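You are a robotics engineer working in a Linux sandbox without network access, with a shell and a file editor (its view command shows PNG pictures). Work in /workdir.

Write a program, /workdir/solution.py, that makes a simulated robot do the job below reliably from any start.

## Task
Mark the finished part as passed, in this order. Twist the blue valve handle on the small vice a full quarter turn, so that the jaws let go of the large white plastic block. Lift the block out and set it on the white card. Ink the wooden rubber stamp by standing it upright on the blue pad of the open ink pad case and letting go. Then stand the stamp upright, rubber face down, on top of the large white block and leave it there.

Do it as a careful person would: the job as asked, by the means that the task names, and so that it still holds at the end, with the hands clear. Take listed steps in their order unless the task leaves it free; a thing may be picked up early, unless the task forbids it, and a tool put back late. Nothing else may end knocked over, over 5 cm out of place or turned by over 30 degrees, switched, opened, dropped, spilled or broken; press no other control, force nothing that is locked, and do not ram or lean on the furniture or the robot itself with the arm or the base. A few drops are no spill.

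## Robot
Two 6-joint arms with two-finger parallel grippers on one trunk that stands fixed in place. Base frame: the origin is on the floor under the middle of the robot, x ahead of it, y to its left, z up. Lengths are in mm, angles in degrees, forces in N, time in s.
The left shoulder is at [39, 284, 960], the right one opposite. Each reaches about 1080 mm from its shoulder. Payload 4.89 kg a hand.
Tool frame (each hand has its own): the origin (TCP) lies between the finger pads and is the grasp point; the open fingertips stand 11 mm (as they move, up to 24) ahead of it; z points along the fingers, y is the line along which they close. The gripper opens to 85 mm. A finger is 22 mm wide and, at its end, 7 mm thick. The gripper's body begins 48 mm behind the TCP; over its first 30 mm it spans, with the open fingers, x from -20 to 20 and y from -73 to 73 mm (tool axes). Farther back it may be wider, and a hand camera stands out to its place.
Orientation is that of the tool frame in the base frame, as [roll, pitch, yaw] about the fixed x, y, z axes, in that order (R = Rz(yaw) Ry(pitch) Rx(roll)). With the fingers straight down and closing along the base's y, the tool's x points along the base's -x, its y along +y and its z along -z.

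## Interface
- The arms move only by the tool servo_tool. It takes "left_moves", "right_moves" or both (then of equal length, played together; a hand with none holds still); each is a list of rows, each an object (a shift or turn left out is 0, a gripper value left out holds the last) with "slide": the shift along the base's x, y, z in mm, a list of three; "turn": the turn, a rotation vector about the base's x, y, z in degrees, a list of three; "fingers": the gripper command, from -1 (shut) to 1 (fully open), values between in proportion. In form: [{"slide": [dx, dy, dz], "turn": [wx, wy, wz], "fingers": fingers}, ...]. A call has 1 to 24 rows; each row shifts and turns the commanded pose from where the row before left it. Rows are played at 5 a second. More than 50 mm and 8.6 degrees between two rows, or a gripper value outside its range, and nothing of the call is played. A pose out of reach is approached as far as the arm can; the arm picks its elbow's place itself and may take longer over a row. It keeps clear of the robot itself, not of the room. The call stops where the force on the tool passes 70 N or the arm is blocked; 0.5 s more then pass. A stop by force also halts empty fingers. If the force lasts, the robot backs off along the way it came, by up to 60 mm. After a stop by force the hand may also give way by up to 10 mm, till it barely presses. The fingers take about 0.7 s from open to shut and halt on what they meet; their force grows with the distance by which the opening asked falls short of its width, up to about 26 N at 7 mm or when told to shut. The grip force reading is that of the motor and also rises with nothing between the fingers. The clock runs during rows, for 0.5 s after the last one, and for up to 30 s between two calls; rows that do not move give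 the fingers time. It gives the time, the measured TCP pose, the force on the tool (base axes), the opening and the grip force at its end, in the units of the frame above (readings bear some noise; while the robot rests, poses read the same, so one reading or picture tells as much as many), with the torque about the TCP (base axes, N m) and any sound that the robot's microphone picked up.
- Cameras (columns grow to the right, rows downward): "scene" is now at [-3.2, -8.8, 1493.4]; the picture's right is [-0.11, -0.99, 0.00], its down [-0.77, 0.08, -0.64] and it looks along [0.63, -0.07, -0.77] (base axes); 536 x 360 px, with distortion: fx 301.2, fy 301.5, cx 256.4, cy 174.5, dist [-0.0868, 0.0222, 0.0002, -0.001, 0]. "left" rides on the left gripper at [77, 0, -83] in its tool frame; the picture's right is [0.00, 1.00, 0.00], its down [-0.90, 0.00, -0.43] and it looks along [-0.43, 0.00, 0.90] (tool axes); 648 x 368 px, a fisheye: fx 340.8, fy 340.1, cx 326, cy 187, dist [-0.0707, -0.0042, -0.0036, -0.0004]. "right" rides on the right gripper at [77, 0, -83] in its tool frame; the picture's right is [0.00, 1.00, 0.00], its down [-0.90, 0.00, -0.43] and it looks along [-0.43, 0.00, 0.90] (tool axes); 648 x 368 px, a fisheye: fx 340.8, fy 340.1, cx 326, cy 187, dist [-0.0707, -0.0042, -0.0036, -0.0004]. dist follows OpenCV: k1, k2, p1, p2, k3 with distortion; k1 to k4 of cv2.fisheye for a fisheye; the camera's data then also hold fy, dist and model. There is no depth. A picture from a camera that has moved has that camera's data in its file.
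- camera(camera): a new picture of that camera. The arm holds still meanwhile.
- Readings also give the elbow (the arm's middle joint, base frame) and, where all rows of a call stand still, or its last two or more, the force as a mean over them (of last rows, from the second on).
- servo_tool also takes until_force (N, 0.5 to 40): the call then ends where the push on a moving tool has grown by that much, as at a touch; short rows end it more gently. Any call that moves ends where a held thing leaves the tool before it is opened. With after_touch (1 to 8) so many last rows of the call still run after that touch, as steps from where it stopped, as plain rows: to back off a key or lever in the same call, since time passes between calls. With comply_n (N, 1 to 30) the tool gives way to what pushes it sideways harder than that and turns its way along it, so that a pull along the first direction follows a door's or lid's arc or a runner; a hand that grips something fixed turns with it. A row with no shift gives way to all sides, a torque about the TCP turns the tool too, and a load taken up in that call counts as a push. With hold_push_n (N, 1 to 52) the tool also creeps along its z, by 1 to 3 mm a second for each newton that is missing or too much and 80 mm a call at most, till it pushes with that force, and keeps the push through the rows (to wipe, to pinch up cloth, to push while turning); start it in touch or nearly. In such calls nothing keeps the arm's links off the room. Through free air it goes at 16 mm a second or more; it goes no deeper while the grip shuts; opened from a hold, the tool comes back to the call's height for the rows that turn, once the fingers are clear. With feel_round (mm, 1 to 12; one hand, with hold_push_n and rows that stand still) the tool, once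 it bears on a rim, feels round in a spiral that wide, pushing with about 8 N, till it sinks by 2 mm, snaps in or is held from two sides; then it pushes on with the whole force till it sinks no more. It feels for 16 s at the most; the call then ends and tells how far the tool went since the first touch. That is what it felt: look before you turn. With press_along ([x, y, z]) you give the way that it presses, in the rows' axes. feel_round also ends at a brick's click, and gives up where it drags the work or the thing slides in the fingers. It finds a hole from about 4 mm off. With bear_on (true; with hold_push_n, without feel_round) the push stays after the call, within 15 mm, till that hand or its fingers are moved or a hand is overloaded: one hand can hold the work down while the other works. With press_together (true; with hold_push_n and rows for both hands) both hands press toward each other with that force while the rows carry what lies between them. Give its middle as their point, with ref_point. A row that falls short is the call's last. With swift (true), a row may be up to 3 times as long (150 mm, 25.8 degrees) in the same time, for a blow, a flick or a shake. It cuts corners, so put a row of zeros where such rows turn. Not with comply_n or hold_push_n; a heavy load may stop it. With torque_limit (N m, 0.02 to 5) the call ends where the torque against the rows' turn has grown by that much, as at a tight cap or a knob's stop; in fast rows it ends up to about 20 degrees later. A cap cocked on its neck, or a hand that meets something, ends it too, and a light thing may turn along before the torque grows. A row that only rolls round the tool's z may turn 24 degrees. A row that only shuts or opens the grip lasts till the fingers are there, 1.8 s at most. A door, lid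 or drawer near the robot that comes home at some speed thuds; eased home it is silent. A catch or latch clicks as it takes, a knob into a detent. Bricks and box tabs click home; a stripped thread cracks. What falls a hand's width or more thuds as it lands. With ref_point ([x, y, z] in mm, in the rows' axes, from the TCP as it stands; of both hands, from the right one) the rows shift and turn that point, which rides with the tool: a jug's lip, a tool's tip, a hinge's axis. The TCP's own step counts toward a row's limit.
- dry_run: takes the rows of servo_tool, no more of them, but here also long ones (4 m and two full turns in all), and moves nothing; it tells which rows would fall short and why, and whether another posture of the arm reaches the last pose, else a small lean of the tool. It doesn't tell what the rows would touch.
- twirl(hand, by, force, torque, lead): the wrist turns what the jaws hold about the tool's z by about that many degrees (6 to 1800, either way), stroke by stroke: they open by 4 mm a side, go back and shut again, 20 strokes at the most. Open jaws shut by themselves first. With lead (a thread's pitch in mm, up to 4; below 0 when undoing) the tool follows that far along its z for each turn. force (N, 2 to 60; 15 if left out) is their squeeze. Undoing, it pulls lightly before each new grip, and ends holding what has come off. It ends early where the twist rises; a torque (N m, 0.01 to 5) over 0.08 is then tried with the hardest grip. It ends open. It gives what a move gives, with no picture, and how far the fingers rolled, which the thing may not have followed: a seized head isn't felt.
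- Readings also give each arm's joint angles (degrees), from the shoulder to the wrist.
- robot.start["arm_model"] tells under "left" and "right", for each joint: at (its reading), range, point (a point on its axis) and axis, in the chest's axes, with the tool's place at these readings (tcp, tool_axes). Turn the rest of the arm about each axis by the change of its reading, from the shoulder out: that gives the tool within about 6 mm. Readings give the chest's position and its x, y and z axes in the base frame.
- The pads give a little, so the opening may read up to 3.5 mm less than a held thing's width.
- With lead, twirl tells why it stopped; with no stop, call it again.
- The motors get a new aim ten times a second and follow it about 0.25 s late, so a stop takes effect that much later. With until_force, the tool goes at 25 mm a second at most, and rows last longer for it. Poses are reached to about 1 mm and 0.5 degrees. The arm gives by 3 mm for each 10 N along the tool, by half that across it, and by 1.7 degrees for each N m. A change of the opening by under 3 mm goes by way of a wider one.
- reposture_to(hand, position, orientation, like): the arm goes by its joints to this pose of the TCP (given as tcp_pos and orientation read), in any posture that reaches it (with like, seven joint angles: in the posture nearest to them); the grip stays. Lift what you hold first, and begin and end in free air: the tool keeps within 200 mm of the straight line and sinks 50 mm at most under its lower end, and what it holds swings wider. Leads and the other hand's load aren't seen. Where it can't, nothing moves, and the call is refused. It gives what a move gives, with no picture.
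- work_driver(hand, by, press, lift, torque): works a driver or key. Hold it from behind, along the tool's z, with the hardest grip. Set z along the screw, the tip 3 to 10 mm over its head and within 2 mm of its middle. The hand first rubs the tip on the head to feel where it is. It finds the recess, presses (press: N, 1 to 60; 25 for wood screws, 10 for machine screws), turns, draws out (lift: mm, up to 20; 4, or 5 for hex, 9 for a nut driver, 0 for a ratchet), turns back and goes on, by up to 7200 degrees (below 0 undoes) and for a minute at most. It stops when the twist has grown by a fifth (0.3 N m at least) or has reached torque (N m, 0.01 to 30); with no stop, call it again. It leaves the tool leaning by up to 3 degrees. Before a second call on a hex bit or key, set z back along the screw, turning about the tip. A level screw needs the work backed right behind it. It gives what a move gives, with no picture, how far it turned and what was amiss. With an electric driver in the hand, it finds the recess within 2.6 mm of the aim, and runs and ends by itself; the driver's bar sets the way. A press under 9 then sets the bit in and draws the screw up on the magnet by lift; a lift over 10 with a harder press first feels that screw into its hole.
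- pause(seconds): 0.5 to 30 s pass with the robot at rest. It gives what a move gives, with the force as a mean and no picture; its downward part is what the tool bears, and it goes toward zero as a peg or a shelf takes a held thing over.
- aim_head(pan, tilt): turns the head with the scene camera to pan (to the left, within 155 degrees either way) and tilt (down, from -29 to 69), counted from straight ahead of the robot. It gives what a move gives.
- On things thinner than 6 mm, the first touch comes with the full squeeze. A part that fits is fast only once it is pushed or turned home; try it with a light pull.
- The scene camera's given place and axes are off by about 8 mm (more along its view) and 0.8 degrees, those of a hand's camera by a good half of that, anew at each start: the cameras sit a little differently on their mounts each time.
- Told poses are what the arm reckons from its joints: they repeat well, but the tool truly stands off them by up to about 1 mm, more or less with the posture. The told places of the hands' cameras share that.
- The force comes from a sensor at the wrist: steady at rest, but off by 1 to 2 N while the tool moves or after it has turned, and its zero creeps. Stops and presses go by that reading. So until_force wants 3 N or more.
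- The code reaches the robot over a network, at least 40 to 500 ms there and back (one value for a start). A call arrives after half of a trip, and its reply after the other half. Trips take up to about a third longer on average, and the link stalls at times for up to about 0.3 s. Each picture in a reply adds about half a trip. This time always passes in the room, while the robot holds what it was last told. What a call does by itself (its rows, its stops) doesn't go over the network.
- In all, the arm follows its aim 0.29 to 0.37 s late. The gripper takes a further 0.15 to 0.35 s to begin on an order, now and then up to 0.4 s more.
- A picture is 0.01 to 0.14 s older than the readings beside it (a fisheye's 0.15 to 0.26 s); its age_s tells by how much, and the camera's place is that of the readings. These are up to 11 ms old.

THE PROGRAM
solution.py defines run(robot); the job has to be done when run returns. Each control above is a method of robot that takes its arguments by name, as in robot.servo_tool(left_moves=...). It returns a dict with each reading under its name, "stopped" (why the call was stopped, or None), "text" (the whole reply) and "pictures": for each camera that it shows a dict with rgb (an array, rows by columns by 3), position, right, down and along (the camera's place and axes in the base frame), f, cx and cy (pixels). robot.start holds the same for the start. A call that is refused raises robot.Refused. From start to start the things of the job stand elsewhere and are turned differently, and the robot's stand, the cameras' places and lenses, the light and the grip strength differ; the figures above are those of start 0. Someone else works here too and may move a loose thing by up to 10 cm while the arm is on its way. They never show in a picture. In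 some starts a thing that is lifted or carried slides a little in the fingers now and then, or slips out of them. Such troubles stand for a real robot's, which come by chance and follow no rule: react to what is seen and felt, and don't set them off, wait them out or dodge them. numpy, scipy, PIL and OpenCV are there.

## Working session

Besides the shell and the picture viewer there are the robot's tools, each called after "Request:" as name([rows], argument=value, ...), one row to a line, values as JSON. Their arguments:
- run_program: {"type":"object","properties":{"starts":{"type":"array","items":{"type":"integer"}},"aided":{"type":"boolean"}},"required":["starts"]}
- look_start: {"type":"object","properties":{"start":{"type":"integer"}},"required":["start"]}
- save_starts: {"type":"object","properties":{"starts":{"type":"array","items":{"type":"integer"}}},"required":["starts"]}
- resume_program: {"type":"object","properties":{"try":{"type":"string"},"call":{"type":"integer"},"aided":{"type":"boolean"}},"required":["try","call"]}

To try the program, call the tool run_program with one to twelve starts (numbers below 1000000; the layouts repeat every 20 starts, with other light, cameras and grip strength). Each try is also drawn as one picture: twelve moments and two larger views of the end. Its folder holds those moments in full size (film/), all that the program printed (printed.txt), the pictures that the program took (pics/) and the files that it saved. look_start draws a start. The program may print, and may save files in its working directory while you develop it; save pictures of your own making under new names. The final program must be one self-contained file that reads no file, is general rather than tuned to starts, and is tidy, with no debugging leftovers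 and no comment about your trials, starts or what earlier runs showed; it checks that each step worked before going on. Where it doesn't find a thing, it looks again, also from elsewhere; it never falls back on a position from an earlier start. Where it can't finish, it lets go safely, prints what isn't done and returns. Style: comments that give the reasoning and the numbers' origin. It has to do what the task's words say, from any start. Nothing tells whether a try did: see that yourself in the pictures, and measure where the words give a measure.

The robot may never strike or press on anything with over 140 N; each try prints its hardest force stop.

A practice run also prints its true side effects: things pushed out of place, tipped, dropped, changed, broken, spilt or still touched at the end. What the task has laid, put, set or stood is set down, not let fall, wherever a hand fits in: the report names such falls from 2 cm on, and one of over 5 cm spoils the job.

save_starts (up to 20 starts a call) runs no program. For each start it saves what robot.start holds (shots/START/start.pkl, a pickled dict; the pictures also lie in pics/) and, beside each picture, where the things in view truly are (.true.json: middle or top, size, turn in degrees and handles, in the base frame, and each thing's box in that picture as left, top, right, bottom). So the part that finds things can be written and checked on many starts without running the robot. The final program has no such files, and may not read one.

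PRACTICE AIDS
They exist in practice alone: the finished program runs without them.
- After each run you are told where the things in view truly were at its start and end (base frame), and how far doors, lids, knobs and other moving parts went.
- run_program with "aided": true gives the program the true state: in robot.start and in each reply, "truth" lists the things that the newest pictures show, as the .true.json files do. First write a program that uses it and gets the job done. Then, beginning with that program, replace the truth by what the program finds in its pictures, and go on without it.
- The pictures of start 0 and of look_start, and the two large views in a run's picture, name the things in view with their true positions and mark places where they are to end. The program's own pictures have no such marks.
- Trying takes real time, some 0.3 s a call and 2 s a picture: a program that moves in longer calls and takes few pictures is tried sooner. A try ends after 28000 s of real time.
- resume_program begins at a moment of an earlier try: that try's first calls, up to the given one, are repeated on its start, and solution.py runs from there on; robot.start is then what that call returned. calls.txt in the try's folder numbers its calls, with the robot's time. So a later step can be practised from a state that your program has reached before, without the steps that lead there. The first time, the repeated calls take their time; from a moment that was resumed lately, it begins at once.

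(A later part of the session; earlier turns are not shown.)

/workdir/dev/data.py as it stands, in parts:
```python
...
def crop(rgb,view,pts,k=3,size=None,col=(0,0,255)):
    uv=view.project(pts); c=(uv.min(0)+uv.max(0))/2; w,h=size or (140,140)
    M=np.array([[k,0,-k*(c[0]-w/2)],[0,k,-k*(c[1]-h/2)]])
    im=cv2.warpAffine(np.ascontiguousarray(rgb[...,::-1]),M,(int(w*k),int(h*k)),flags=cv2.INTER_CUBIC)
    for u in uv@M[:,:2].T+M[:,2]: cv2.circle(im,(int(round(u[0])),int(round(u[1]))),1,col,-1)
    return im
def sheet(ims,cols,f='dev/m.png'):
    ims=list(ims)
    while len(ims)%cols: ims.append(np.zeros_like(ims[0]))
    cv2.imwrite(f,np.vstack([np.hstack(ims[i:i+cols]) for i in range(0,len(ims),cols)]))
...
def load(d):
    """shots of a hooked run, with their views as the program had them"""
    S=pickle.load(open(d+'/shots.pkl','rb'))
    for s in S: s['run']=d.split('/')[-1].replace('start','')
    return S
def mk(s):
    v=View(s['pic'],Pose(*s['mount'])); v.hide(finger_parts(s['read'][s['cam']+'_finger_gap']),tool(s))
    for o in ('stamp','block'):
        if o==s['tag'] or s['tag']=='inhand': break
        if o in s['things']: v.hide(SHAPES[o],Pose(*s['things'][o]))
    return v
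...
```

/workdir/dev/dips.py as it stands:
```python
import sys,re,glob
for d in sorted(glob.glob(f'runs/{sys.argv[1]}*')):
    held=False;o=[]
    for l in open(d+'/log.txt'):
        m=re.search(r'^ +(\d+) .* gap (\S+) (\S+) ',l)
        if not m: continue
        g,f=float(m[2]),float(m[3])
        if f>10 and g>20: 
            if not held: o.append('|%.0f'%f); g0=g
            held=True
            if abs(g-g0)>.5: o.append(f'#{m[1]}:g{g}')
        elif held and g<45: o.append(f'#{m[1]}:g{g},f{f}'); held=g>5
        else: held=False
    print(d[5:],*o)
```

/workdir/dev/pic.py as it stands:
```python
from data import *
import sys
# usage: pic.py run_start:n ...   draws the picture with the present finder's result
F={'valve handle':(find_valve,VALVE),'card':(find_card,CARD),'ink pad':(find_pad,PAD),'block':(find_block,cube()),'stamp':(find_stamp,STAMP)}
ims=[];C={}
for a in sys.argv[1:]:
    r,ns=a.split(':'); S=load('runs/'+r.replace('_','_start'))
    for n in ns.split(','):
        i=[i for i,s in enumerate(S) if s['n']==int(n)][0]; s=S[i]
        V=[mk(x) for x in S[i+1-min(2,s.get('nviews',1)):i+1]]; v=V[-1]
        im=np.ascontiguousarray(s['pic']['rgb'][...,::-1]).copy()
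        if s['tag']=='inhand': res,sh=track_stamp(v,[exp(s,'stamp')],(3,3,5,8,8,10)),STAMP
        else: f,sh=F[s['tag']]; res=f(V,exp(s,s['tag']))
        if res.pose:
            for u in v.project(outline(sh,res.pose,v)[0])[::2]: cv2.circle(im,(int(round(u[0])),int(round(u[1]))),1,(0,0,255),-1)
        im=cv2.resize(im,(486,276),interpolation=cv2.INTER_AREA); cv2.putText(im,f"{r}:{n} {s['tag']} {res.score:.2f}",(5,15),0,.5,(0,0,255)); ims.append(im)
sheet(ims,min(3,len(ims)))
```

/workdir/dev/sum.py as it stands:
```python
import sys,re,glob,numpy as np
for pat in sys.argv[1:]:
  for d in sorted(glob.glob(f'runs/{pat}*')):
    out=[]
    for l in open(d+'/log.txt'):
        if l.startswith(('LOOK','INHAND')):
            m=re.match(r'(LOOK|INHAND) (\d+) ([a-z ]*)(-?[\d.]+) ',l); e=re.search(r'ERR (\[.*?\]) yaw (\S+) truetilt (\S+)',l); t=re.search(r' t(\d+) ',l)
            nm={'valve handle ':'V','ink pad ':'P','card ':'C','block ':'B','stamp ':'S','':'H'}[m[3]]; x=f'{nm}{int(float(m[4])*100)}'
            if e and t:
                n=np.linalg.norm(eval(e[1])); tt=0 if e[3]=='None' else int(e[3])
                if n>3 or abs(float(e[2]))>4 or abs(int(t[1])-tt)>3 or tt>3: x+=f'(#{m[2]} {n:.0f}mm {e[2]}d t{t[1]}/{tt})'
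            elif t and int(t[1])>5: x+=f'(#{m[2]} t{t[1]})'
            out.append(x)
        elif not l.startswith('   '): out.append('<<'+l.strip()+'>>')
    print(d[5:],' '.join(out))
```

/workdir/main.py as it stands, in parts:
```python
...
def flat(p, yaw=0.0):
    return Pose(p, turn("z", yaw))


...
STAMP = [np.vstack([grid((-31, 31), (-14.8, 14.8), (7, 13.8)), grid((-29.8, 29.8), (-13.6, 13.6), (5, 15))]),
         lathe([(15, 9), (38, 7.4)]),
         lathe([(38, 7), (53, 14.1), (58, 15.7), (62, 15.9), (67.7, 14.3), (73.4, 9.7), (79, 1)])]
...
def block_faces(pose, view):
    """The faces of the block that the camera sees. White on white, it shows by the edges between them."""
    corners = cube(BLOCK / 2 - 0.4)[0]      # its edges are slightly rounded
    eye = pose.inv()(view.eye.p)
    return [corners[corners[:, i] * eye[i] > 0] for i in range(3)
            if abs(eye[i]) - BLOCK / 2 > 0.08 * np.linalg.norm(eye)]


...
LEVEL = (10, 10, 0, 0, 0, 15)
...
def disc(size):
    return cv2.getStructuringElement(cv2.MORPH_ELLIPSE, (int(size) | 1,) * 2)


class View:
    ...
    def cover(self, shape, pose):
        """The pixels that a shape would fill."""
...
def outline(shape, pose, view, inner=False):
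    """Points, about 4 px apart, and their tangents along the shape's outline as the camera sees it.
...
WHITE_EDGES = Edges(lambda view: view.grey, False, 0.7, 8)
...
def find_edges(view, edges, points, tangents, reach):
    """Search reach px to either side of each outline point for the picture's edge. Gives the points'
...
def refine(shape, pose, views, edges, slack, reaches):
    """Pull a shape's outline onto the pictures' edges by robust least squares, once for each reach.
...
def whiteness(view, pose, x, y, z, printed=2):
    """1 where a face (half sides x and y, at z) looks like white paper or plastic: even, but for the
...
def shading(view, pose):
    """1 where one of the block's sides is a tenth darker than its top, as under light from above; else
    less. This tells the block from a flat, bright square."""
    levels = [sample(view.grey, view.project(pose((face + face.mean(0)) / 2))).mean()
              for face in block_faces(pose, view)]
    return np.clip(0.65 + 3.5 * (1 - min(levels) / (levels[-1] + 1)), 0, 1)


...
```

Request:
run_program(starts=[26,28,29,30,31,32,33,34,35,36])

```text
start 26: the program ran to its end; ended at 203 s after 101 calls; force stops 0; side effects: none; picture: runs/007_start26/film.png
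truly, at the start (base frame, mm): vice valve middle [900.0, -195.0, 881.0], turned to 90.0 degrees (shut 0.0, open 90.0); large plastic block middle [850.0, -110.0, 862.0], turned -90.0 degrees; inspection card middle [720.0, -51.0, 830.0], turned 26.0 degrees; rubber stamp middle [656.0, 342.0, 869.0], turned -58.0 degrees; ink pad top [588.0, 172.0, 844.0], turned -4.0 degrees; ink pad middle [591.0, 208.0, 838.0], turned -4.0 degrees
truly, at the end (base frame, mm): vice valve middle [900.0, -195.0, 881.0], turned to 0.0 degrees (shut 0.0, open 90.0); large plastic block middle [721.0, -51.0, 850.0], turned -64.0 degrees; inspection card middle [720.0, -51.0, 830.0], turned 26.0 degrees; rubber stamp middle [720.0, -51.0, 909.0], turned -155.0 degrees; ink pad top [588.0, 172.0, 844.0], turned -4.0 degrees
truly, parts that move: vice valve turns from 0 (shut) to 90 (open) degrees: 90 at the start, -0 to 90 on the way, 0 at the end; vice jaw slides from 0 (shut) to 40 (open) mm: 16.4 at the start, -0 to 16.4 on the way, -0 at the end; reset key slides from 0 (shut) to 4 (open) mm: -0 at the start, -0 to -0 on the way, -0 at the end; emergency stop slides from 0 (shut) to 8 (open) mm: 0 at the start, 0 to 0 on the way, 0 at the end; main switch turns from 0 (shut) to 90 (open) degrees: 0 at the start, 0 to 0 on the way, 0 at the end; indexing table turns from 0 (shut) to 36000 (open) degrees: 0 at the start, 0 to 0 on the way, 0 at the end; scan key slides from 0 (shut) to 4 (open) mm: -0 at the start, -0 to -0 on the way, -0 at the end; index key slides from 0 (shut) to 4 (open) mm: -0 at the start, -0 to -0 on the way, -0 at the end
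Done.

start 28: the program ran to its end; ended at 228 s after 119 calls; force stops 0; side effects: none; picture: runs/007_start28/film.png
truly, at the start (base frame, mm): vice valve middle [900.0, -145.0, 881.0], turned to 90.0 degrees (shut 0.0, open 90.0); large plastic block middle [850.0, -60.0, 862.0], turned -90.0 degrees; inspection card middle [712.0, -100.0, 830.0], turned 82.0 degrees; rubber stamp middle [590.0, 280.0, 869.0], turned -174.0 degrees; ink pad top [735.0, 61.0, 844.0], turned -26.0 degrees; ink pad middle [751.0, 94.0, 838.0], turned -26.0 degrees
truly, at the end (base frame, mm): vice valve middle [900.0, -145.0, 881.0], turned to -0.0 degrees (shut 0.0, open 90.0); large plastic block middle [713.0, -100.0, 850.0], turned -98.0 degrees; inspection card middle [712.0, -100.0, 830.0], turned 82.0 degrees; rubber stamp middle [710.0, -99.0, 909.0], turned -99.0 degrees; ink pad top [735.0, 61.0, 844.0], turned -26.0 degrees
truly, parts that move: vice valve turns from 0 (shut) to 90 (open) degrees: 90 at the start, -0 to 90 on the way, -0 at the end; vice jaw slides from 0 (shut) to 40 (open) mm: 16.4 at the start, -0 to 16.4 on the way, -0 at the end; emergency stop slides from 0 (shut) to 8 (open) mm: 0 at the start, 0 to 0 on the way, 0 at the end; main switch turns from 0 (shut) to 90 (open) degrees: 0 at the start, 0 to 0 on the way, 0 at the end; indexing table turns from 0 (shut) to 36000 (open) degrees: 0 at the start, 0 to 0 on the way, 0 at the end; scan key slides from 0 (shut) to 4 (open) mm: -0 at the start, -0 to -0 on the way, -0 at the end; index key slides from 0 (shut) to 4 (open) mm: -0 at the start, -0 to -0 on the way, -0 at the end; reset key slides from 0 (shut) to 4 (open) mm: -0 at the start, -0 to -0 on the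 way, -0 at the end
Trouble: the block slipped in the fingers.
Done.

start 29: the program ran to its end; ended at 633 s after 314 calls; force stops 0; side effects: none; picture: runs/007_start29/film.png
truly, at the start (base frame, mm): vice valve middle [850.0, -195.0, 881.0], turned to 90.0 degrees (shut 0.0, open 90.0); large plastic block middle [800.0, -110.0, 862.0], turned -90.0 degrees; inspection card middle [626.0, -140.0, 830.0], turned -122.0 degrees; rubber stamp middle [567.0, 487.0, 869.0], turned -111.0 degrees; ink pad top [696.0, 310.0, 844.0], turned 36.0 degrees; ink pad middle [675.0, 339.0, 838.0], turned 36.0 degrees; brass cube middle [768.0, 507.0, 850.0], turned -90.0 degrees
truly, at the end (base frame, mm): vice valve middle [850.0, -195.0, 881.0], turned to -0.0 degrees (shut 0.0, open 90.0); large plastic block middle [627.0, -141.0, 850.0], turned -122.0 degrees; inspection card middle [626.0, -140.0, 830.0], turned -122.0 degrees; rubber stamp middle [626.0, -141.0, 909.0], turned -121.0 degrees; ink pad top [696.0, 310.0, 844.0], turned 36.0 degrees
truly, parts that move: vice valve turns from 0 (shut) to 90 (open) degrees: 90 at the start, -0 to 90 on the way, -0 at the end; vice jaw slides from 0 (shut) to 40 (open) mm: 16.4 at the start, -0 to 16.4 on the way, -0 at the end; emergency stop slides from 0 (shut) to 8 (open) mm: 0 at the start, 0 to 0 on the way, 0 at the end; main switch turns from 0 (shut) to 90 (open) degrees: 0 at the start, 0 to 0 on the way, 0 at the end; indexing table turns from 0 (shut) to 36000 (open) degrees: 0 at the start, 0 to 0 on the way, 0 at the end; index key slides from 0 (shut) to 4 (open) mm: -0 at the start, -0 to -0 on the way, -0 at the end; scan key slides from 0 (shut) to 4 (open)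 mm: -0 at the start, -0 to -0 on the way, -0 at the end; reset key slides from 0 (shut) to 4 (open) mm: -0 at the start, -0 to -0 on the way, -0 at the end
Trouble: the block slipped in the fingers.
Trouble: the stamp slipped in the fingers.
Trouble: the stamp slipped in the fingers.
Trouble: the stamp slipped in the fingers.
Trouble: the stamp slipped in the fingers.
Done.

start 30: the program ran to its end; ended at 210 s after 99 calls; force stops 0; side effects: none; picture: runs/007_start30/film.png
truly, at the start (base frame, mm): vice valve middle [850.0, -195.0, 881.0], turned to 90.0 degrees (shut 0.0, open 90.0); large plastic block middle [800.0, -110.0, 862.0], turned -90.0 degrees; inspection card middle [543.0, 130.0, 830.0], turned 68.0 degrees; rubber stamp middle [531.0, 430.0, 869.0], turned 70.0 degrees; ink pad top [630.0, 262.0, 844.0], turned 8.0 degrees; ink pad middle [625.0, 298.0, 838.0], turned 8.0 degrees; vice jaw middle [800.0, -138.0, 852.0], slid to 16.4 (shut 0.0, open 40.0)
truly, at the end (base frame, mm): vice valve middle [850.0, -195.0, 881.0], turned to 0.0 degrees (shut 0.0, open 90.0); large plastic block middle [543.0, 131.0, 850.0], turned -22.0 degrees; inspection card middle [543.0, 130.0, 830.0], turned 68.0 degrees; rubber stamp middle [543.0, 131.0, 909.0], turned 68.0 degrees; ink pad top [630.0, 262.0, 844.0], turned 8.0 degrees; ink pad middle [625.0, 298.0, 838.0], turned 8.0 degrees
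truly, parts that move: vice valve turns from 0 (shut) to 90 (open) degrees: 90 at the start, -0 to 90 on the way, 0 at the end; vice jaw slides from 0 (shut) to 40 (open) mm: 16.4 at the start, -0 to 16.4 on the way, -0 at the end; main switch turns from 0 (shut) to 90 (open) degrees: 0 at the start, 0 to 0 on the way, 0 at the end; indexing table turns from 0 (shut) to 36000 (open) degrees: 0 at the start, 0 to 0 on the way, 0 at the end; index key slides from 0 (shut) to 4 (open) mm: -0 at the start, -0 to -0 on the way, -0 at the end; scan key slides from 0 (shut) to 4 (open) mm: -0 at the start, -0 to -0 on the way, -0 at the end; reset key slides from 0 (shut) to 4 (open) mm: -0 at the start, -0 to -0 on the way, -0 at the end; blocks drawer slides from 0 (shut) to 380 (open) mm: 0 at the start, 0 to 0 on the way, 0 at the end
Done.

start 31: the program ran to its end; ended at 216 s after 115 calls; force stops 0; side effects: none; picture: runs/007_start31/film.png
truly, at the start (base frame, mm): vice valve middle [800.0, -145.0, 881.0], turned to 90.0 degrees (shut 0.0, open 90.0); large plastic block middle [750.0, -60.0, 862.0], turned -90.0 degrees; inspection card middle [484.0, 21.0, 830.0], turned 82.0 degrees; rubber stamp middle [488.0, 187.0, 869.0], turned 105.0 degrees; ink pad top [628.0, 146.0, 844.0], turned -176.0 degrees; ink pad middle [631.0, 110.0, 838.0], turned -176.0 degrees; vice jaw middle [750.0, -88.0, 852.0], slid to 16.4 (shut 0.0, open 40.0); scan key middle [945.0, -180.0, 914.0], slid to -0.0 (shut 0.0, open 4.0); brass cube middle [773.0, 368.0, 850.0], turned -90.0 degrees
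truly, at the end (base frame, mm): vice valve middle [800.0, -145.0, 881.0], turned to -0.0 degrees (shut 0.0, open 90.0); large plastic block middle [485.0, 21.0, 850.0], turned -98.0 degrees; inspection card middle [484.0, 21.0, 830.0], turned 82.0 degrees; rubber stamp middle [485.0, 20.0, 909.0], turned 82.0 degrees; ink pad top [628.0, 146.0, 844.0], turned -176.0 degrees
truly, parts that move: vice valve turns from 0 (shut) to 90 (open) degrees: 90 at the start, -0 to 90 on the way, -0 at the end; vice jaw slides from 0 (shut) to 40 (open) mm: 16.4 at the start, -0 to 16.4 on the way, -0 at the end; scan key slides from 0 (shut) to 4 (open) mm: -0 at the start, -0 to -0 on the way, -0 at the end; index key slides from 0 (shut) to 4 (open) mm: -0 at the start, -0 to -0 on the way, -0 at the end; reset key slides from 0 (shut) to 4 (open) mm: -0 at the start, -0 to -0 on the way, -0 at the end; emergency stop slides from 0 (shut) to 8 (open) mm: 0 at the start, 0 to 0 on the way, 0 at the end; main switch turns from 0 (shut) to 90 (open) degrees: 0 at the start, 0 to 0 on the way, 0 at the end; indexing table turns from 0 (shut) to 36000 (open) degrees: 0 at the start, 0 to 0 on the way, 0 at the end
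Trouble: the block slipped in the fingers.
Done.

start 32: the program ran to its end; ended at 239 s after 106 calls; force stops 0; side effects: none; picture: runs/007_start32/film.png
truly, at the start (base frame, mm): vice valve middle [850.0, -195.0, 881.0], turned to 90.0 degrees (shut 0.0, open 90.0); large plastic block middle [800.0, -110.0, 862.0], turned -90.0 degrees; inspection card middle [564.0, -94.0, 830.0], turned -175.0 degrees; rubber stamp middle [507.0, 218.0, 869.0], turned 159.0 degrees; ink pad top [664.0, 70.0, 844.0], turned 97.0 degrees; ink pad middle [628.0, 65.0, 838.0], turned 97.0 degrees; brass cube middle [768.0, 273.0, 850.0], turned -90.0 degrees; steel cube middle [768.0, 357.0, 850.0], turned -90.0 degrees
truly, at the end (base frame, mm): vice valve middle [850.0, -195.0, 881.0], turned to -0.0 degrees (shut 0.0, open 90.0); large plastic block middle [564.0, -94.0, 850.0], turned -84.0 degrees; inspection card middle [564.0, -94.0, 830.0], turned -175.0 degrees; rubber stamp middle [565.0, -94.0, 909.0], turned 95.0 degrees; ink pad top [664.0, 70.0, 844.0], turned 97.0 degrees
truly, parts that move: vice valve turns from 0 (shut) to 90 (open) degrees: 90 at the start, -0 to 90 on the way, -0 at the end; vice jaw slides from 0 (shut) to 40 (open) mm: 16.4 at the start, -0 to 16.4 on the way, -0 at the end; index key slides from 0 (shut) to 4 (open) mm: -0 at the start, -0 to -0 on the way, -0 at the end; scan key slides from 0 (shut) to 4 (open) mm: -0 at the start, -0 to -0 on the way, -0 at the end; reset key slides from 0 (shut) to 4 (open) mm: -0 at the start, -0 to -0 on the way, -0 at the end; emergency stop slides from 0 (shut) to 8 (open) mm: 0 at the start, 0 to 0 on the way, 0 at the end; main switch turns from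 0 (shut) to 90 (open) degrees: 0 at the start, 0 to 0 on the way, 0 at the end; indexing table turns from 0 (shut) to 36000 (open) degrees: 0 at the start, 0 to 0 on the way, 0 at the end
Done.

start 33: the program ran to its end; ended at 218 s after 102 calls; force stops 0; side effects: none; picture: runs/007_start33/film.png
truly, at the start (base frame, mm): vice valve middle [800.0, -195.0, 881.0], turned to 90.0 degrees (shut 0.0, open 90.0); large plastic block middle [750.0, -110.0, 862.0], turned -90.0 degrees; inspection card middle [619.0, -171.0, 830.0], turned -28.0 degrees; rubber stamp middle [575.0, 209.0, 869.0], turned 84.0 degrees; ink pad top [532.0, 26.0, 844.0], turned 66.0 degrees; ink pad middle [499.0, 41.0, 838.0], turned 66.0 degrees
truly, at the end (base frame, mm): vice valve middle [800.0, -195.0, 881.0], turned to -0.0 degrees (shut 0.0, open 90.0); large plastic block middle [620.0, -172.0, 850.0], turned -118.0 degrees; inspection card middle [619.0, -171.0, 830.0], turned -28.0 degrees; rubber stamp middle [620.0, -173.0, 909.0], turned 62.0 degrees; ink pad top [532.0, 26.0, 844.0], turned 66.0 degrees
truly, parts that move: vice valve turns from 0 (shut) to 90 (open) degrees: 90 at the start, -0 to 90 on the way, -0 at the end; vice jaw slides from 0 (shut) to 40 (open) mm: 16.4 at the start, -0 to 16.4 on the way, -0 at the end; reset key slides from 0 (shut) to 4 (open) mm: -0 at the start, -0 to -0 on the way, -0 at the end; index key slides from 0 (shut) to 4 (open) mm: -0 at the start, -0 to -0 on the way, -0 at the end; scan key slides from 0 (shut) to 4 (open) mm: -0 at the start, -0 to -0 on the way, -0 at the end; emergency stop slides from 0 (shut) to 8 (open) mm: 0 at the start, 0 to 0 on the way, 0 at the end; main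 switch turns from 0 (shut) to 90 (open) degrees: 0 at the start, 0 to 0 on the way, 0 at the end; indexing table turns from 0 (shut) to 36000 (open) degrees: 0 at the start, 0 to 0 on the way, 0 at the end
Done.

start 34: the program ran to its end; ended at 190 s after 99 calls; force stops 0; side effects: none; picture: runs/007_start34/film.png
truly, at the start (base frame, mm): vice valve middle [850.0, -145.0, 881.0], turned to 90.0 degrees (shut 0.0, open 90.0); large plastic block middle [800.0, -60.0, 862.0], turned -90.0 degrees; inspection card middle [638.0, -87.0, 830.0], turned -165.0 degrees; rubber stamp middle [638.0, 267.0, 869.0], turned 66.0 degrees; ink pad top [670.0, 93.0, 844.0], turned 168.0 degrees; ink pad middle [662.0, 58.0, 838.0], turned 168.0 degrees
truly, at the end (base frame, mm): vice valve middle [850.0, -145.0, 881.0], turned to -0.0 degrees (shut 0.0, open 90.0); large plastic block middle [639.0, -87.0, 850.0], turned -75.0 degrees; inspection card middle [638.0, -87.0, 830.0], turned -165.0 degrees; rubber stamp middle [640.0, -88.0, 909.0], turned 15.0 degrees; ink pad top [670.0, 93.0, 844.0], turned 168.0 degrees
truly, parts that move: vice valve turns from 0 (shut) to 90 (open) degrees: 90 at the start, -0 to 90 on the way, -0 at the end; vice jaw slides from 0 (shut) to 40 (open) mm: 16.4 at the start, -0 to 16.4 on the way, -0 at the end; emergency stop slides from 0 (shut) to 8 (open) mm: 0 at the start, 0 to 0 on the way, 0 at the end; main switch turns from 0 (shut) to 90 (open) degrees: 0 at the start, 0 to 0 on the way, 0 at the end; indexing table turns from 0 (shut) to 36000 (open) degrees: 0 at the start, 0 to 0 on the way, 0 at the end; index key slides from 0 (shut) to 4 (open) mm: -0 at the start, -0 to -0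 on the way, -0 at the end; scan key slides from 0 (shut) to 4 (open) mm: -0 at the start, -0 to -0 on the way, -0 at the end; reset key slides from 0 (shut) to 4 (open) mm: -0 at the start, -0 to -0 on the way, -0 at the end
Done.

start 35: the program ran to its end; ended at 238 s after 119 calls; force stops 0; side effects: none; picture: runs/007_start35/film.png
truly, at the start (base frame, mm): vice valve middle [900.0, -245.0, 881.0], turned to 90.0 degrees (shut 0.0, open 90.0); large plastic block middle [850.0, -160.0, 862.0], turned -90.0 degrees; inspection card middle [581.0, 3.0, 830.0], turned 164.0 degrees; rubber stamp middle [609.0, 432.0, 869.0], turned -126.0 degrees; ink pad top [555.0, 263.0, 844.0], turned 174.0 degrees; ink pad middle [551.0, 227.0, 838.0], turned 174.0 degrees
truly, at the end (base frame, mm): vice valve middle [900.0, -245.0, 881.0], turned to -0.0 degrees (shut 0.0, open 90.0); large plastic block middle [580.0, 2.0, 850.0], turned 125.0 degrees; inspection card middle [581.0, 3.0, 830.0], turned 164.0 degrees; rubber stamp middle [582.0, 1.0, 909.0], turned -107.0 degrees; ink pad top [555.0, 263.0, 844.0], turned 174.0 degrees; ink pad middle [551.0, 227.0, 838.0], turned 174.0 degrees
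truly, parts that move: vice valve turns from 0 (shut) to 90 (open) degrees: 90 at the start, -0 to 90 on the way, -0 at the end; vice jaw slides from 0 (shut) to 40 (open) mm: 16.4 at the start, -0 to 16.4 on the way, -0 at the end; indexing table turns from 0 (shut) to 36000 (open) degrees: 0 at the start, 0 to 0 on the way, 0 at the end; main switch turns from 0 (shut) to 90 (open) degrees: 0 at the start, 0 to 0 on the way, 0 at the end; emergency stop slides from 0 (shut) to 8 (open) mm: 0 at the start, 0 to 0 on the way, 0 at the end; reset key slides from 0 (shut) to 4 (open) mm: -0 at the start, -0 to -0 on the way, -0 at the end; index key slides from 0 (shut) to 4 (open) mm: -0 at the start, -0 to -0 on the way, -0 at the end; scan key slides from 0 (shut) to 4 (open) mm: -0 at the start, -0 to -0 on the way, -0 at the end
Trouble: the block slipped in the fingers.
Done.

start 36: the program ran to its end; ended at 213 s after 101 calls; force stops 0; side effects: none; picture: runs/007_start36/film.png
truly, at the start (base frame, mm): vice valve middle [850.0, -195.0, 881.0], turned to 90.0 degrees (shut 0.0, open 90.0); large plastic block middle [799.0, -110.0, 862.0], turned -90.0 degrees; inspection card middle [591.0, -123.0, 830.0], turned 25.0 degrees; rubber stamp middle [670.0, 328.0, 869.0], turned -139.0 degrees; ink pad top [530.0, 73.0, 844.0], turned -19.0 degrees; ink pad middle [542.0, 107.0, 838.0], turned -19.0 degrees; vice jaw middle [800.0, -138.0, 852.0], slid to 16.4 (shut 0.0, open 40.0)
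truly, at the end (base frame, mm): vice valve middle [850.0, -195.0, 881.0], turned to -0.0 degrees (shut 0.0, open 90.0); large plastic block middle [592.0, -124.0, 850.0], turned -65.0 degrees; inspection card middle [592.0, -123.0, 830.0], turned 25.0 degrees; rubber stamp middle [592.0, -124.0, 909.0], turned -155.0 degrees; ink pad top [530.0, 73.0, 844.0], turned -19.0 degrees
truly, parts that move: vice valve turns from 0 (shut) to 90 (open) degrees: 90 at the start, -0 to 90 on the way, -0 at the end; vice jaw slides from 0 (shut) to 40 (open) mm: 16.4 at the start, -0 to 16.4 on the way, -0 at the end; scan key slides from 0 (shut) to 4 (open) mm: -0 at the start, -0 to -0 on the way, -0 at the end; reset key slides from 0 (shut) to 4 (open) mm: -0 at the start, -0 to -0 on the way, -0 at the end; emergency stop slides from 0 (shut) to 8 (open) mm: 0 at the start, 0 to 0 on the way, 0 at the end; main switch turns from 0 (shut) to 90 (open) degrees: 0 at the start, 0 to 0 on the way, 0 at the end; indexing table turns from 0 (shut) to 36000 (open) degrees: 0 at the start, 0 to 0 on the way, 0 at the end; index key slides from 0 (shut) to 4 (open) mm: -0 at the start, -0 to -0 on the way, -0 at the end
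Done.
```

```bash
cd /workdir; python dev/sum.py 007; python dev/dips.py 007
```

```text
007_start26 V78 V93 V90 V94 C100 C99 B95 C100 B91 C96 P97 P91 S85 S93 P96 H81 S94 P95 B77 C99 S94 B100 H91 S87
007_start28 V72 V96 V90 V94 C99 C88 B91 <<TROUBLE 34 the block slipped in the fingers>> C87 B93 B92 C97 B91 C90 P0 P98 P95 S97 S97 P98 H82 S89 P97 B79 C87 S90 B85 H85 S74
007_start29 V95 V89 V97 C76 C99 B92 <<TROUBLE 32 the block slipped in the fingers>> C100 B92 B78 C97 B79 C79 P98 P90 S97 S82 P90 H84 S87 P91 B34 B48 B70 B79 C100 S89 <<TROUBLE 113 the stamp slipped in the fingers>> P89 S83 S75 <<TROUBLE 129 the stamp slipped in the fingers>> P90 S81 S76 P89 H83 S90 P91 B35 B36 B89 B90 C100 S89 B33 <<TROUBLE 179 the stamp slipped in the fingers>> P89 S48(#185 t105) S46 S81 S56 S55 S72 S51 S77 S54 S83 S77 S84 S79 S83 S77 S75 S76 S78 S81 S82 S80 S89 S79 S84 S82 S64(#247 t104) S79 <<TROUBLE 258 the stamp slipped in the fingers>> P89 S75 S75 P88 H81 S88 P90 B60 B81 B94 C99 S88 B91 H88 S71
007_start30 V92 V88 V95 C100 C100 B98 C100 B86 C100 P98 P96 S98 S87 P96 H86 S93 P96 B83 C82 S90 B97 H93 S92
007_start31 V92 V92 V93 C98 C99 B94 <<TROUBLE 34 the block slipped in the fingers>> C99 B100 B98 C99 B90 C86 P98 P89 S98 S92 P95 H88 S92 P94 B81 C82 S93 B88 H95 S84
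007_start32 V92 V89 V92 C100 C100 B94 C100 B95 C89 P97 P99 S99 S97 P89 H91 S87 P98 B52 B93 C66 C62 C79 S87 B90 H91 S85
007_start33 V94 V93 V87 C98 C98 B96 C96 B83 C97 P98 P90 S78 S89 P90 H87 S91 P90 B74 B85 C95 S90 B93 H90 S90
007_start34 V89 V93 V97 C99 C95 B94 C99 B95 C95 P98 P99 S93 S86 P97 H85 S89 P98 B88 C96 S90 B97 H92 S85
007_start35 V0 V0 V0 V95 V95 V96 C100 C79 B90 <<TROUBLE 39 the block slipped in the fingers>> C76 B97 B91 C97 B83 C78 P98 P97 S97 S83 P95 H86 S93 P96 B84 C83 S92 B89 H88 S81
007_start36 V92 V87 V96 C98 C97 B96 C94 B94 C93 P97 P98 S93 S98 P90 H83 S92 P95 B74 C87 S91 B96 H83 S90
007_start26 |32 |32 |32
007_start28 |30 #33:g0.0,f23.3 |29 |30 #83:g30.4 #85:g30.4 #87:g30.4 |30
007_start29 |39 #31:g0.0,f31.5 |38 |39 #85:g30.4 |38 #112:g0.0,f30.9 |38 #128:g0.0,f27.5 |38 |39 #178:g0.0,f26.1 |39 #257:g0.0,f31.0 |39 |39
007_start30 |35 |34 |35
007_start31 |32 #33:g0.0,f24.4 |32 |32 |33
007_start32 |20 |19 |20
007_start33 |22 |22 |21
007_start34 |24 |24 |24
007_start35 |21 #38:g0.0,f16.9 |21 |21 |21
007_start36 |43 |42 |44
```

```bash
cd /workdir && grep -v "^   " runs/007_start29/log.txt | sed -n '6,100p' | grep -v "card\|pad" | sed 's/LOOK //; s/stamp //; s/, /,/g' | tr '\n' ';'; echo; grep -v "^   " runs/007_start35/log.txt | grep "block" | sed 's/LOOK //; s/, /,/g' | tr '\n' ';'; python dev/pic.py 007_29:93,95,118,185,187,189 007_35:46,3,5
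```

```text
25 block 0.92 [800.0,-110.5,862.0] y-0 t0 ;TROUBLE 32 the block slipped in the fingers;39 block 0.92 [800.0,-110.8,862.0] y0 t0 ;41 block 0.78 [798.8,-110.2,862.9] y1 t2 ;59 block 0.79 [627.4,-141.6,850.0] y58 t0 ;70 0.97 [565.3,482.9,830.0] y68 t0 ;73 0.82 [566.6,486.0,830.0] y66 t0 ;INHAND 83 0.84 [692.9,308.7,874.9] y40 t2  | prior ;90 0.87 [695.8,308.1,844.0] y40 t0 ;93 block 0.34 [583.3,-163.1,850.0] y58 t0 ;95 block 0.48 [624.9,-142.1,850.0] y58 t0 ;97 block 0.70 [620.5,-148.5,862.0] y57 t0 ;100 block 0.79 [624.0,-143.4,850.0] y57 t0 ;105 0.89 [695.8,308.0,844.0] y40 t0 ;TROUBLE 113 the slipped in the fingers;119 0.83 [657.0,94.9,830.0] y65 t0 ;121 0.75 [656.8,94.4,830.0] y63 t0 ;TROUBLE 129 the slipped in the fingers;135 0.81 [696.4,184.4,830.0] y96 t0 ;137 0.76 [696.1,185.2,830.0] y97 t0 ;INHAND 147 0.83 [693.7,309.7,875.3] y32 t2  | prior ;154 0.90 [696.0,307.4,844.0] y32 t0 ;157 block 0.35 [625.8,-142.1,850.0] y58 t0 ;159 block 0.36 [625.0,-142.5,850.0] y58 t0 ;161 block 0.89 [619.9,-148.5,862.0] y58 t0 ;164 block 0.90 [619.0,-144.5,862.0] y56 t0 ;169 0.89 [696.1,307.3,844.0] y32 t0 ;177 block 0.33 [613.4,125.4,862.0] y3 t0 ;TROUBLE 179 the slipped in the fingers;185 0.48 [1021.0,704.6,866.7] y44 t105 ;187 0.46 [628.7,-35.6,830.0] y93 t0 ;189 0.81 [630.1,-36.6,830.0] y83 t0 ;191 0.57 [631.4,-29.3,830.0] y87 t0 ;193 0.55 [501.9,-329.6,844.0] y98 t0 ;195 0.72 [629.0,-39.4,830.0] y79 t0 ;197 0.51 [497.3,-379.7,870.0] y0 t0 ;201 0.77 [633.1,-32.7,830.0] y81 t0 ;205 0.54 [496.2,-417.6,870.0] y180 t0 ;209 0.83 [633.5,-31.5,830.0] y81 t0 ;211 0.77 [634.8,-29.8,830.0] y80 t0 ;213 0.84 [634.8,-27.9,830.0] y80 t0 ;215 0.79 [634.3,-31.5,830.0] y81 t0 ;217 0.83 [634.0,-30.5,830.0] y81 t0 ;219 0.77 [633.3,-34.9,830.0] y80 t0 ;221 0.75 [631.5,-33.6,830.0] y78 t0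 ;223 0.76 [633.2,-34.0,830.0] y80 t0 ;227 0.78 [629.8,-37.8,830.0] y82 t0 ;229 0.81 [628.2,-36.2,830.0] y86 t0 ;232 0.82 [631.0,-34.9,830.0] y87 t0 ;235 0.80 [629.6,-37.5,830.0] y92 t0 ;237 0.89 [627.8,-39.4,830.0] y88 t0 ;240 0.79 [632.7,-35.3,830.0] y83 t0 ;242 0.84 [631.1,-36.6,830.0] y87 t0 ;245 0.82 [630.4,-39.2,830.0] y93 t0 ;247 0.64 [619.9,-75.0,867.9] y-98 t104 ;249 0.79 [630.2,-36.2,830.0] y84 t0 ;TROUBLE 258 the slipped in the fingers;264 0.75 [690.2,134.1,830.0] y99 t0 ;266 0.75 [690.6,134.5,830.0] y100 t0 ;INHAND 276 0.81 [693.2,309.4,874.7] y33 t2  | prior ;283 0.88 [695.8,306.2,844.0] y32 t0 ;286 block 0.60 [580.8,-162.3,862.0] y58 t0 ;288 block 0.81 [625.5,-142.4,850.0] y58 t0 ;290 block 0.94 [625.3,-142.2,850.0] y58 t0 ;294 0.88 [696.0,306.4,844.0] y33 t0 ;302 block 0.91 [626.3,-142.1,850.0] y58 t0 ;INHAND 305 0.88 [628.2,-144.6,887.2] y58 t3  | prior ;312 0.71 [626.9,-143.6,870.0] y59 t0 ;
31 block 0.90 [850.2,-160.5,862.0] y0 t0 ;TROUBLE 39 the block slipped in the fingers;46 block 0.97 [773.0,-181.6,850.0] y62 t0 ;48 block 0.91 [773.3,-181.7,850.0] y62 t0 ;65 block 0.83 [580.1,0.9,850.0] y74 t0 ;97 block 0.84 [581.0,0.3,850.0] y74 t0 ;108 block 0.89 [581.0,0.6,850.0] y74 t0 ;Traceback (most recent call last):
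  File "/workdir/dev/pic.py", line 9, in <module>
    i=[i for i,s in enumerate(S) if s['n']==int(n)][0]; s=S[i]
      ~~~~~~~~~~~~~~~~~~~~~~~~~~~~~~~~~~~~~~~~~~~~~^^^
IndexError: list index out of range
```

```bash
cd /workdir && python dev/pic.py 007_29:93,95,161,185,187,189,191,193 007_35:46; grep -E "^ +(17[3-9]|18[0-9]|19[0-9]) " runs/007_start29/log.txt | sed 's/, /,/g' | cut -c1-150
```

```text
   173 l 3  341.7 [696.5,307.4,906.0] [179.9,0.1,121.8] F [0.0,-0.4,0.2] Mz 0.0 gap 31.2 39.3 q7 -60.2 
   174 l 3 {'until_force': 12} 343.1 [696.3,307.2,916.0] [179.9,0.1,121.8] F [0.0,0.1,-1.1] Mz -0.01 gap 31.2 39.0 q7 -60.2 
   175 l 5  344.9 [696.3,307.3,936.6] [179.9,0.1,121.8] F [0.0,-0.2,-0.8] Mz -0.01 gap 31.2 38.7 q7 -60.2 
   176 l 22  350.1 [638.6,-59.4,936.9] [179.8,0.1,179.8] F [-1.5,-0.6,-0.1] Mz -0.01 gap 31.2 38.3 q7 29.2 
   178 l 6  352.9 [619.4,-9.8,937.0] [-179.8,0.0,-179.9] F [-2.0,-1.1,0.2] Mz 0.0 gap 0.0 26.1 q7 26.7 stopped in row 6 (left hand): the held thing le
   180 l 5  356.4 [619.3,-9.5,992.1] [-179.8,0.0,-179.9] F [-1.5,-1.0,0.0] Mz -0.01 gap 0.0 26.4 q7 26.7 
   181 l 3  358.8 [619.3,-9.6,992.1] [-179.8,0.0,-179.9] F [-1.4,-0.9,0.1] Mz -0.01 gap 85.1 0.0 q7 26.7 
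   182 l 14  362.4 [695.3,309.5,993.5] [-179.9,-0.1,-179.9] F [-1.5,-1.1,0.2] Mz -0.01 gap 85.1 0.1 q7 -2.1 
   184 l 14  366.2 [618.8,-11.4,994.6] [179.8,-0.1,-179.9] F [-1.4,-0.6,0.4] Mz -0.01 gap 85.1 0.0 q7 26.9 
   186 l 6  369.2 [599.3,60.1,1003.6] [-179.7,0.1,179.6] F [-1.5,-1.6,0.2] Mz -0.01 gap 85.1 0.0 q7 21.3 
   188 l 8  372.6 [599.3,-80.9,1004.0] [179.8,0.0,-179.8] F [-1.5,-0.7,0.2] Mz -0.01 gap 85.1 0.0 q7 32.6 
   190 l 7  375.9 [559.7,-10.2,1074.5] [179.8,0.0,-179.8] F [-1.4,-1.2,-0.1] Mz -0.01 gap 85.1 0.1 q7 29.3 
   192 l 6  378.6 [539.5,70.4,1070.2] [-179.7,0.2,179.7] F [-1.6,-1.3,0.0] Mz 0.01 gap 85.1 0.1 q7 22.6 
   194 l 17  383.7 [501.8,-329.8,993.2] [179.7,-0.2,-179.9] F [-1.0,-0.5,0.3] Mz -0.02 gap 85.1 0.0 q7 50.8 
   196 l 6  386.2 [482.0,-259.2,1004.3] [-179.8,-0.1,-179.9] F [-1.4,-1.1,0.3] Mz -0.01 gap 85.1 0.1 q7 48.6 
   198 l 16  391.0 [455.9,129.7,1077.7] [-179.9,0.0,166.1] F [-1.2,-1.0,0.4] Mz -0.01 gap 85.1 0.1 q7 6.5 
   199 l 16  395.0 [429.8,519.4,1150.8] [-179.9,0.3,-179.9] F [-1.8,-0.8,-0.2] Mz -0.01 gap 85.1 0.0 q7 -35.7 
```

View /workdir/dev/m.png

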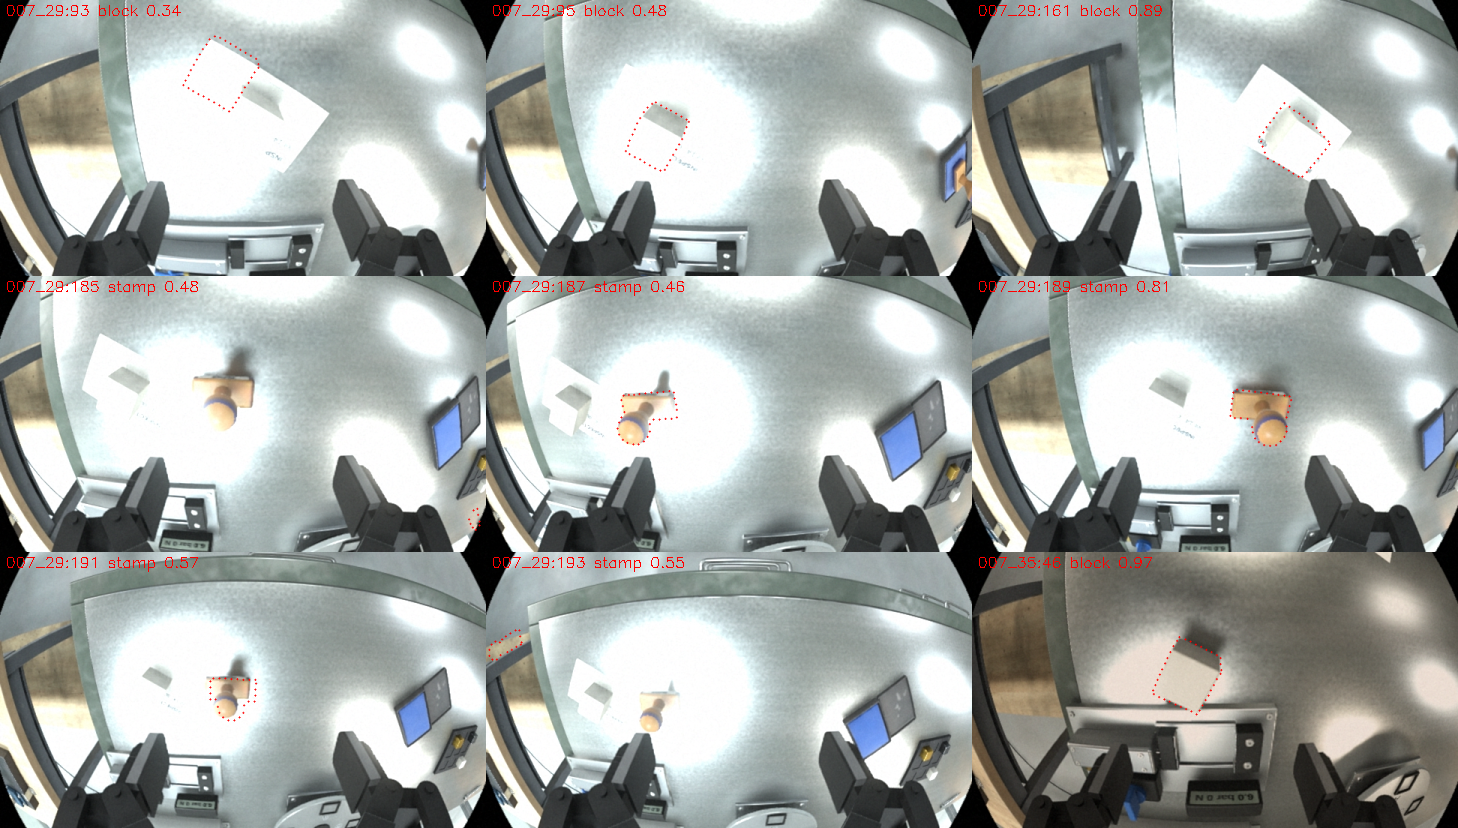

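```bash
cd /workdir && cat > dev/t14.py <<'E'
from data import *
S={s['n']:s for s in load('runs/007_start29')}
P=flat([630.5,-36,830],84); B=flat([625.5,-142.3,850],58); ims=[]
for n in (185,191,193):
    s=S[n]; v=mk(s); m=cv2.erode(v.cover(STAMP,P),disc(5))>0; print(n,np.percentile(s['pic']['rgb'][m],[20,50,80],axis=0).tolist(),v.wood[m].mean())
for n in (93,95,157,177):
    s=S[n]; v=mk(s); print(n,np.percentile(v.grey[v.free>0],[50,80,90,95,99,99.9]),refine(block_faces,B,[v],WHITE_EDGES,LEVEL,(5,4,4))[1:],whiteness(v,B,17,17,20),shading(v,B))
    pts,tg=outline(block_faces(B,v),B,v,True); px,_,off,w,vis=find_edges(v,WHITE_EDGES,pts,tg,4)
    g=np.dstack([np.clip((v.grey-175)*3,0,255)]*3).astype(np.uint8)
    a=crop(g,v,pts,k=2.5,size=(150,140),col=(255,0,0)); c=(px.min(0)+px.max(0))/2
    for u,o,ww,vi in zip(px,off,w,vis):
        if vi: cv2.circle(a,tuple(np.round((u-c+[75,70])*2.5).astype(int)),2,(0,200,0) if ww>0 and abs(o)<1.5 else (0,0,255),-1)
    ims.append(a)
sheet(ims,4); print(S[93]['mount'][0],S[25]['mount'][0])
E
python dev/t14.py
```

```text
185 [[177.0, 151.0, 131.0], [243.0, 212.0, 175.0], [255.0, 254.0, 232.0]] 0.4623479887745557
191 [[165.60000000000002, 146.0, 127.0], [223.0, 195.5, 162.0], [254.0, 242.0, 215.0]] 0.6128133704735376
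193 [[179.60000000000002, 166.0, 157.0], [249.0, 222.0, 190.0], [255.0, 253.0, 233.0]] 0.3338557993730408
93 [197.16 254.26 254.78 254.97 255.15 255.21] (np.float64(0.7638888888888888), np.float64(0.48322147651006714)) 0.4495942168636106 1.0
95 [194.21 253.95 254.72 254.97 255.18 255.26] (np.float64(0.9666666666666667), np.float64(0.6122448979591837)) 0.5143279896305808 1.0
157 [194.86 254.26 254.8  255.   255.17 255.24] (np.float64(0.8333333333333334), np.float64(0.4864864864864865)) 0.5002677620630632 1.0
177 [193.89 253.99 254.71 254.95 255.15 255.22] (np.float64(0.9186046511627907), np.float64(0.7350427350427351)) 0.5204682684762374 1.0
[-4.57  1.93 -1.93] [ 1.46 -2.12 -4.76]
```

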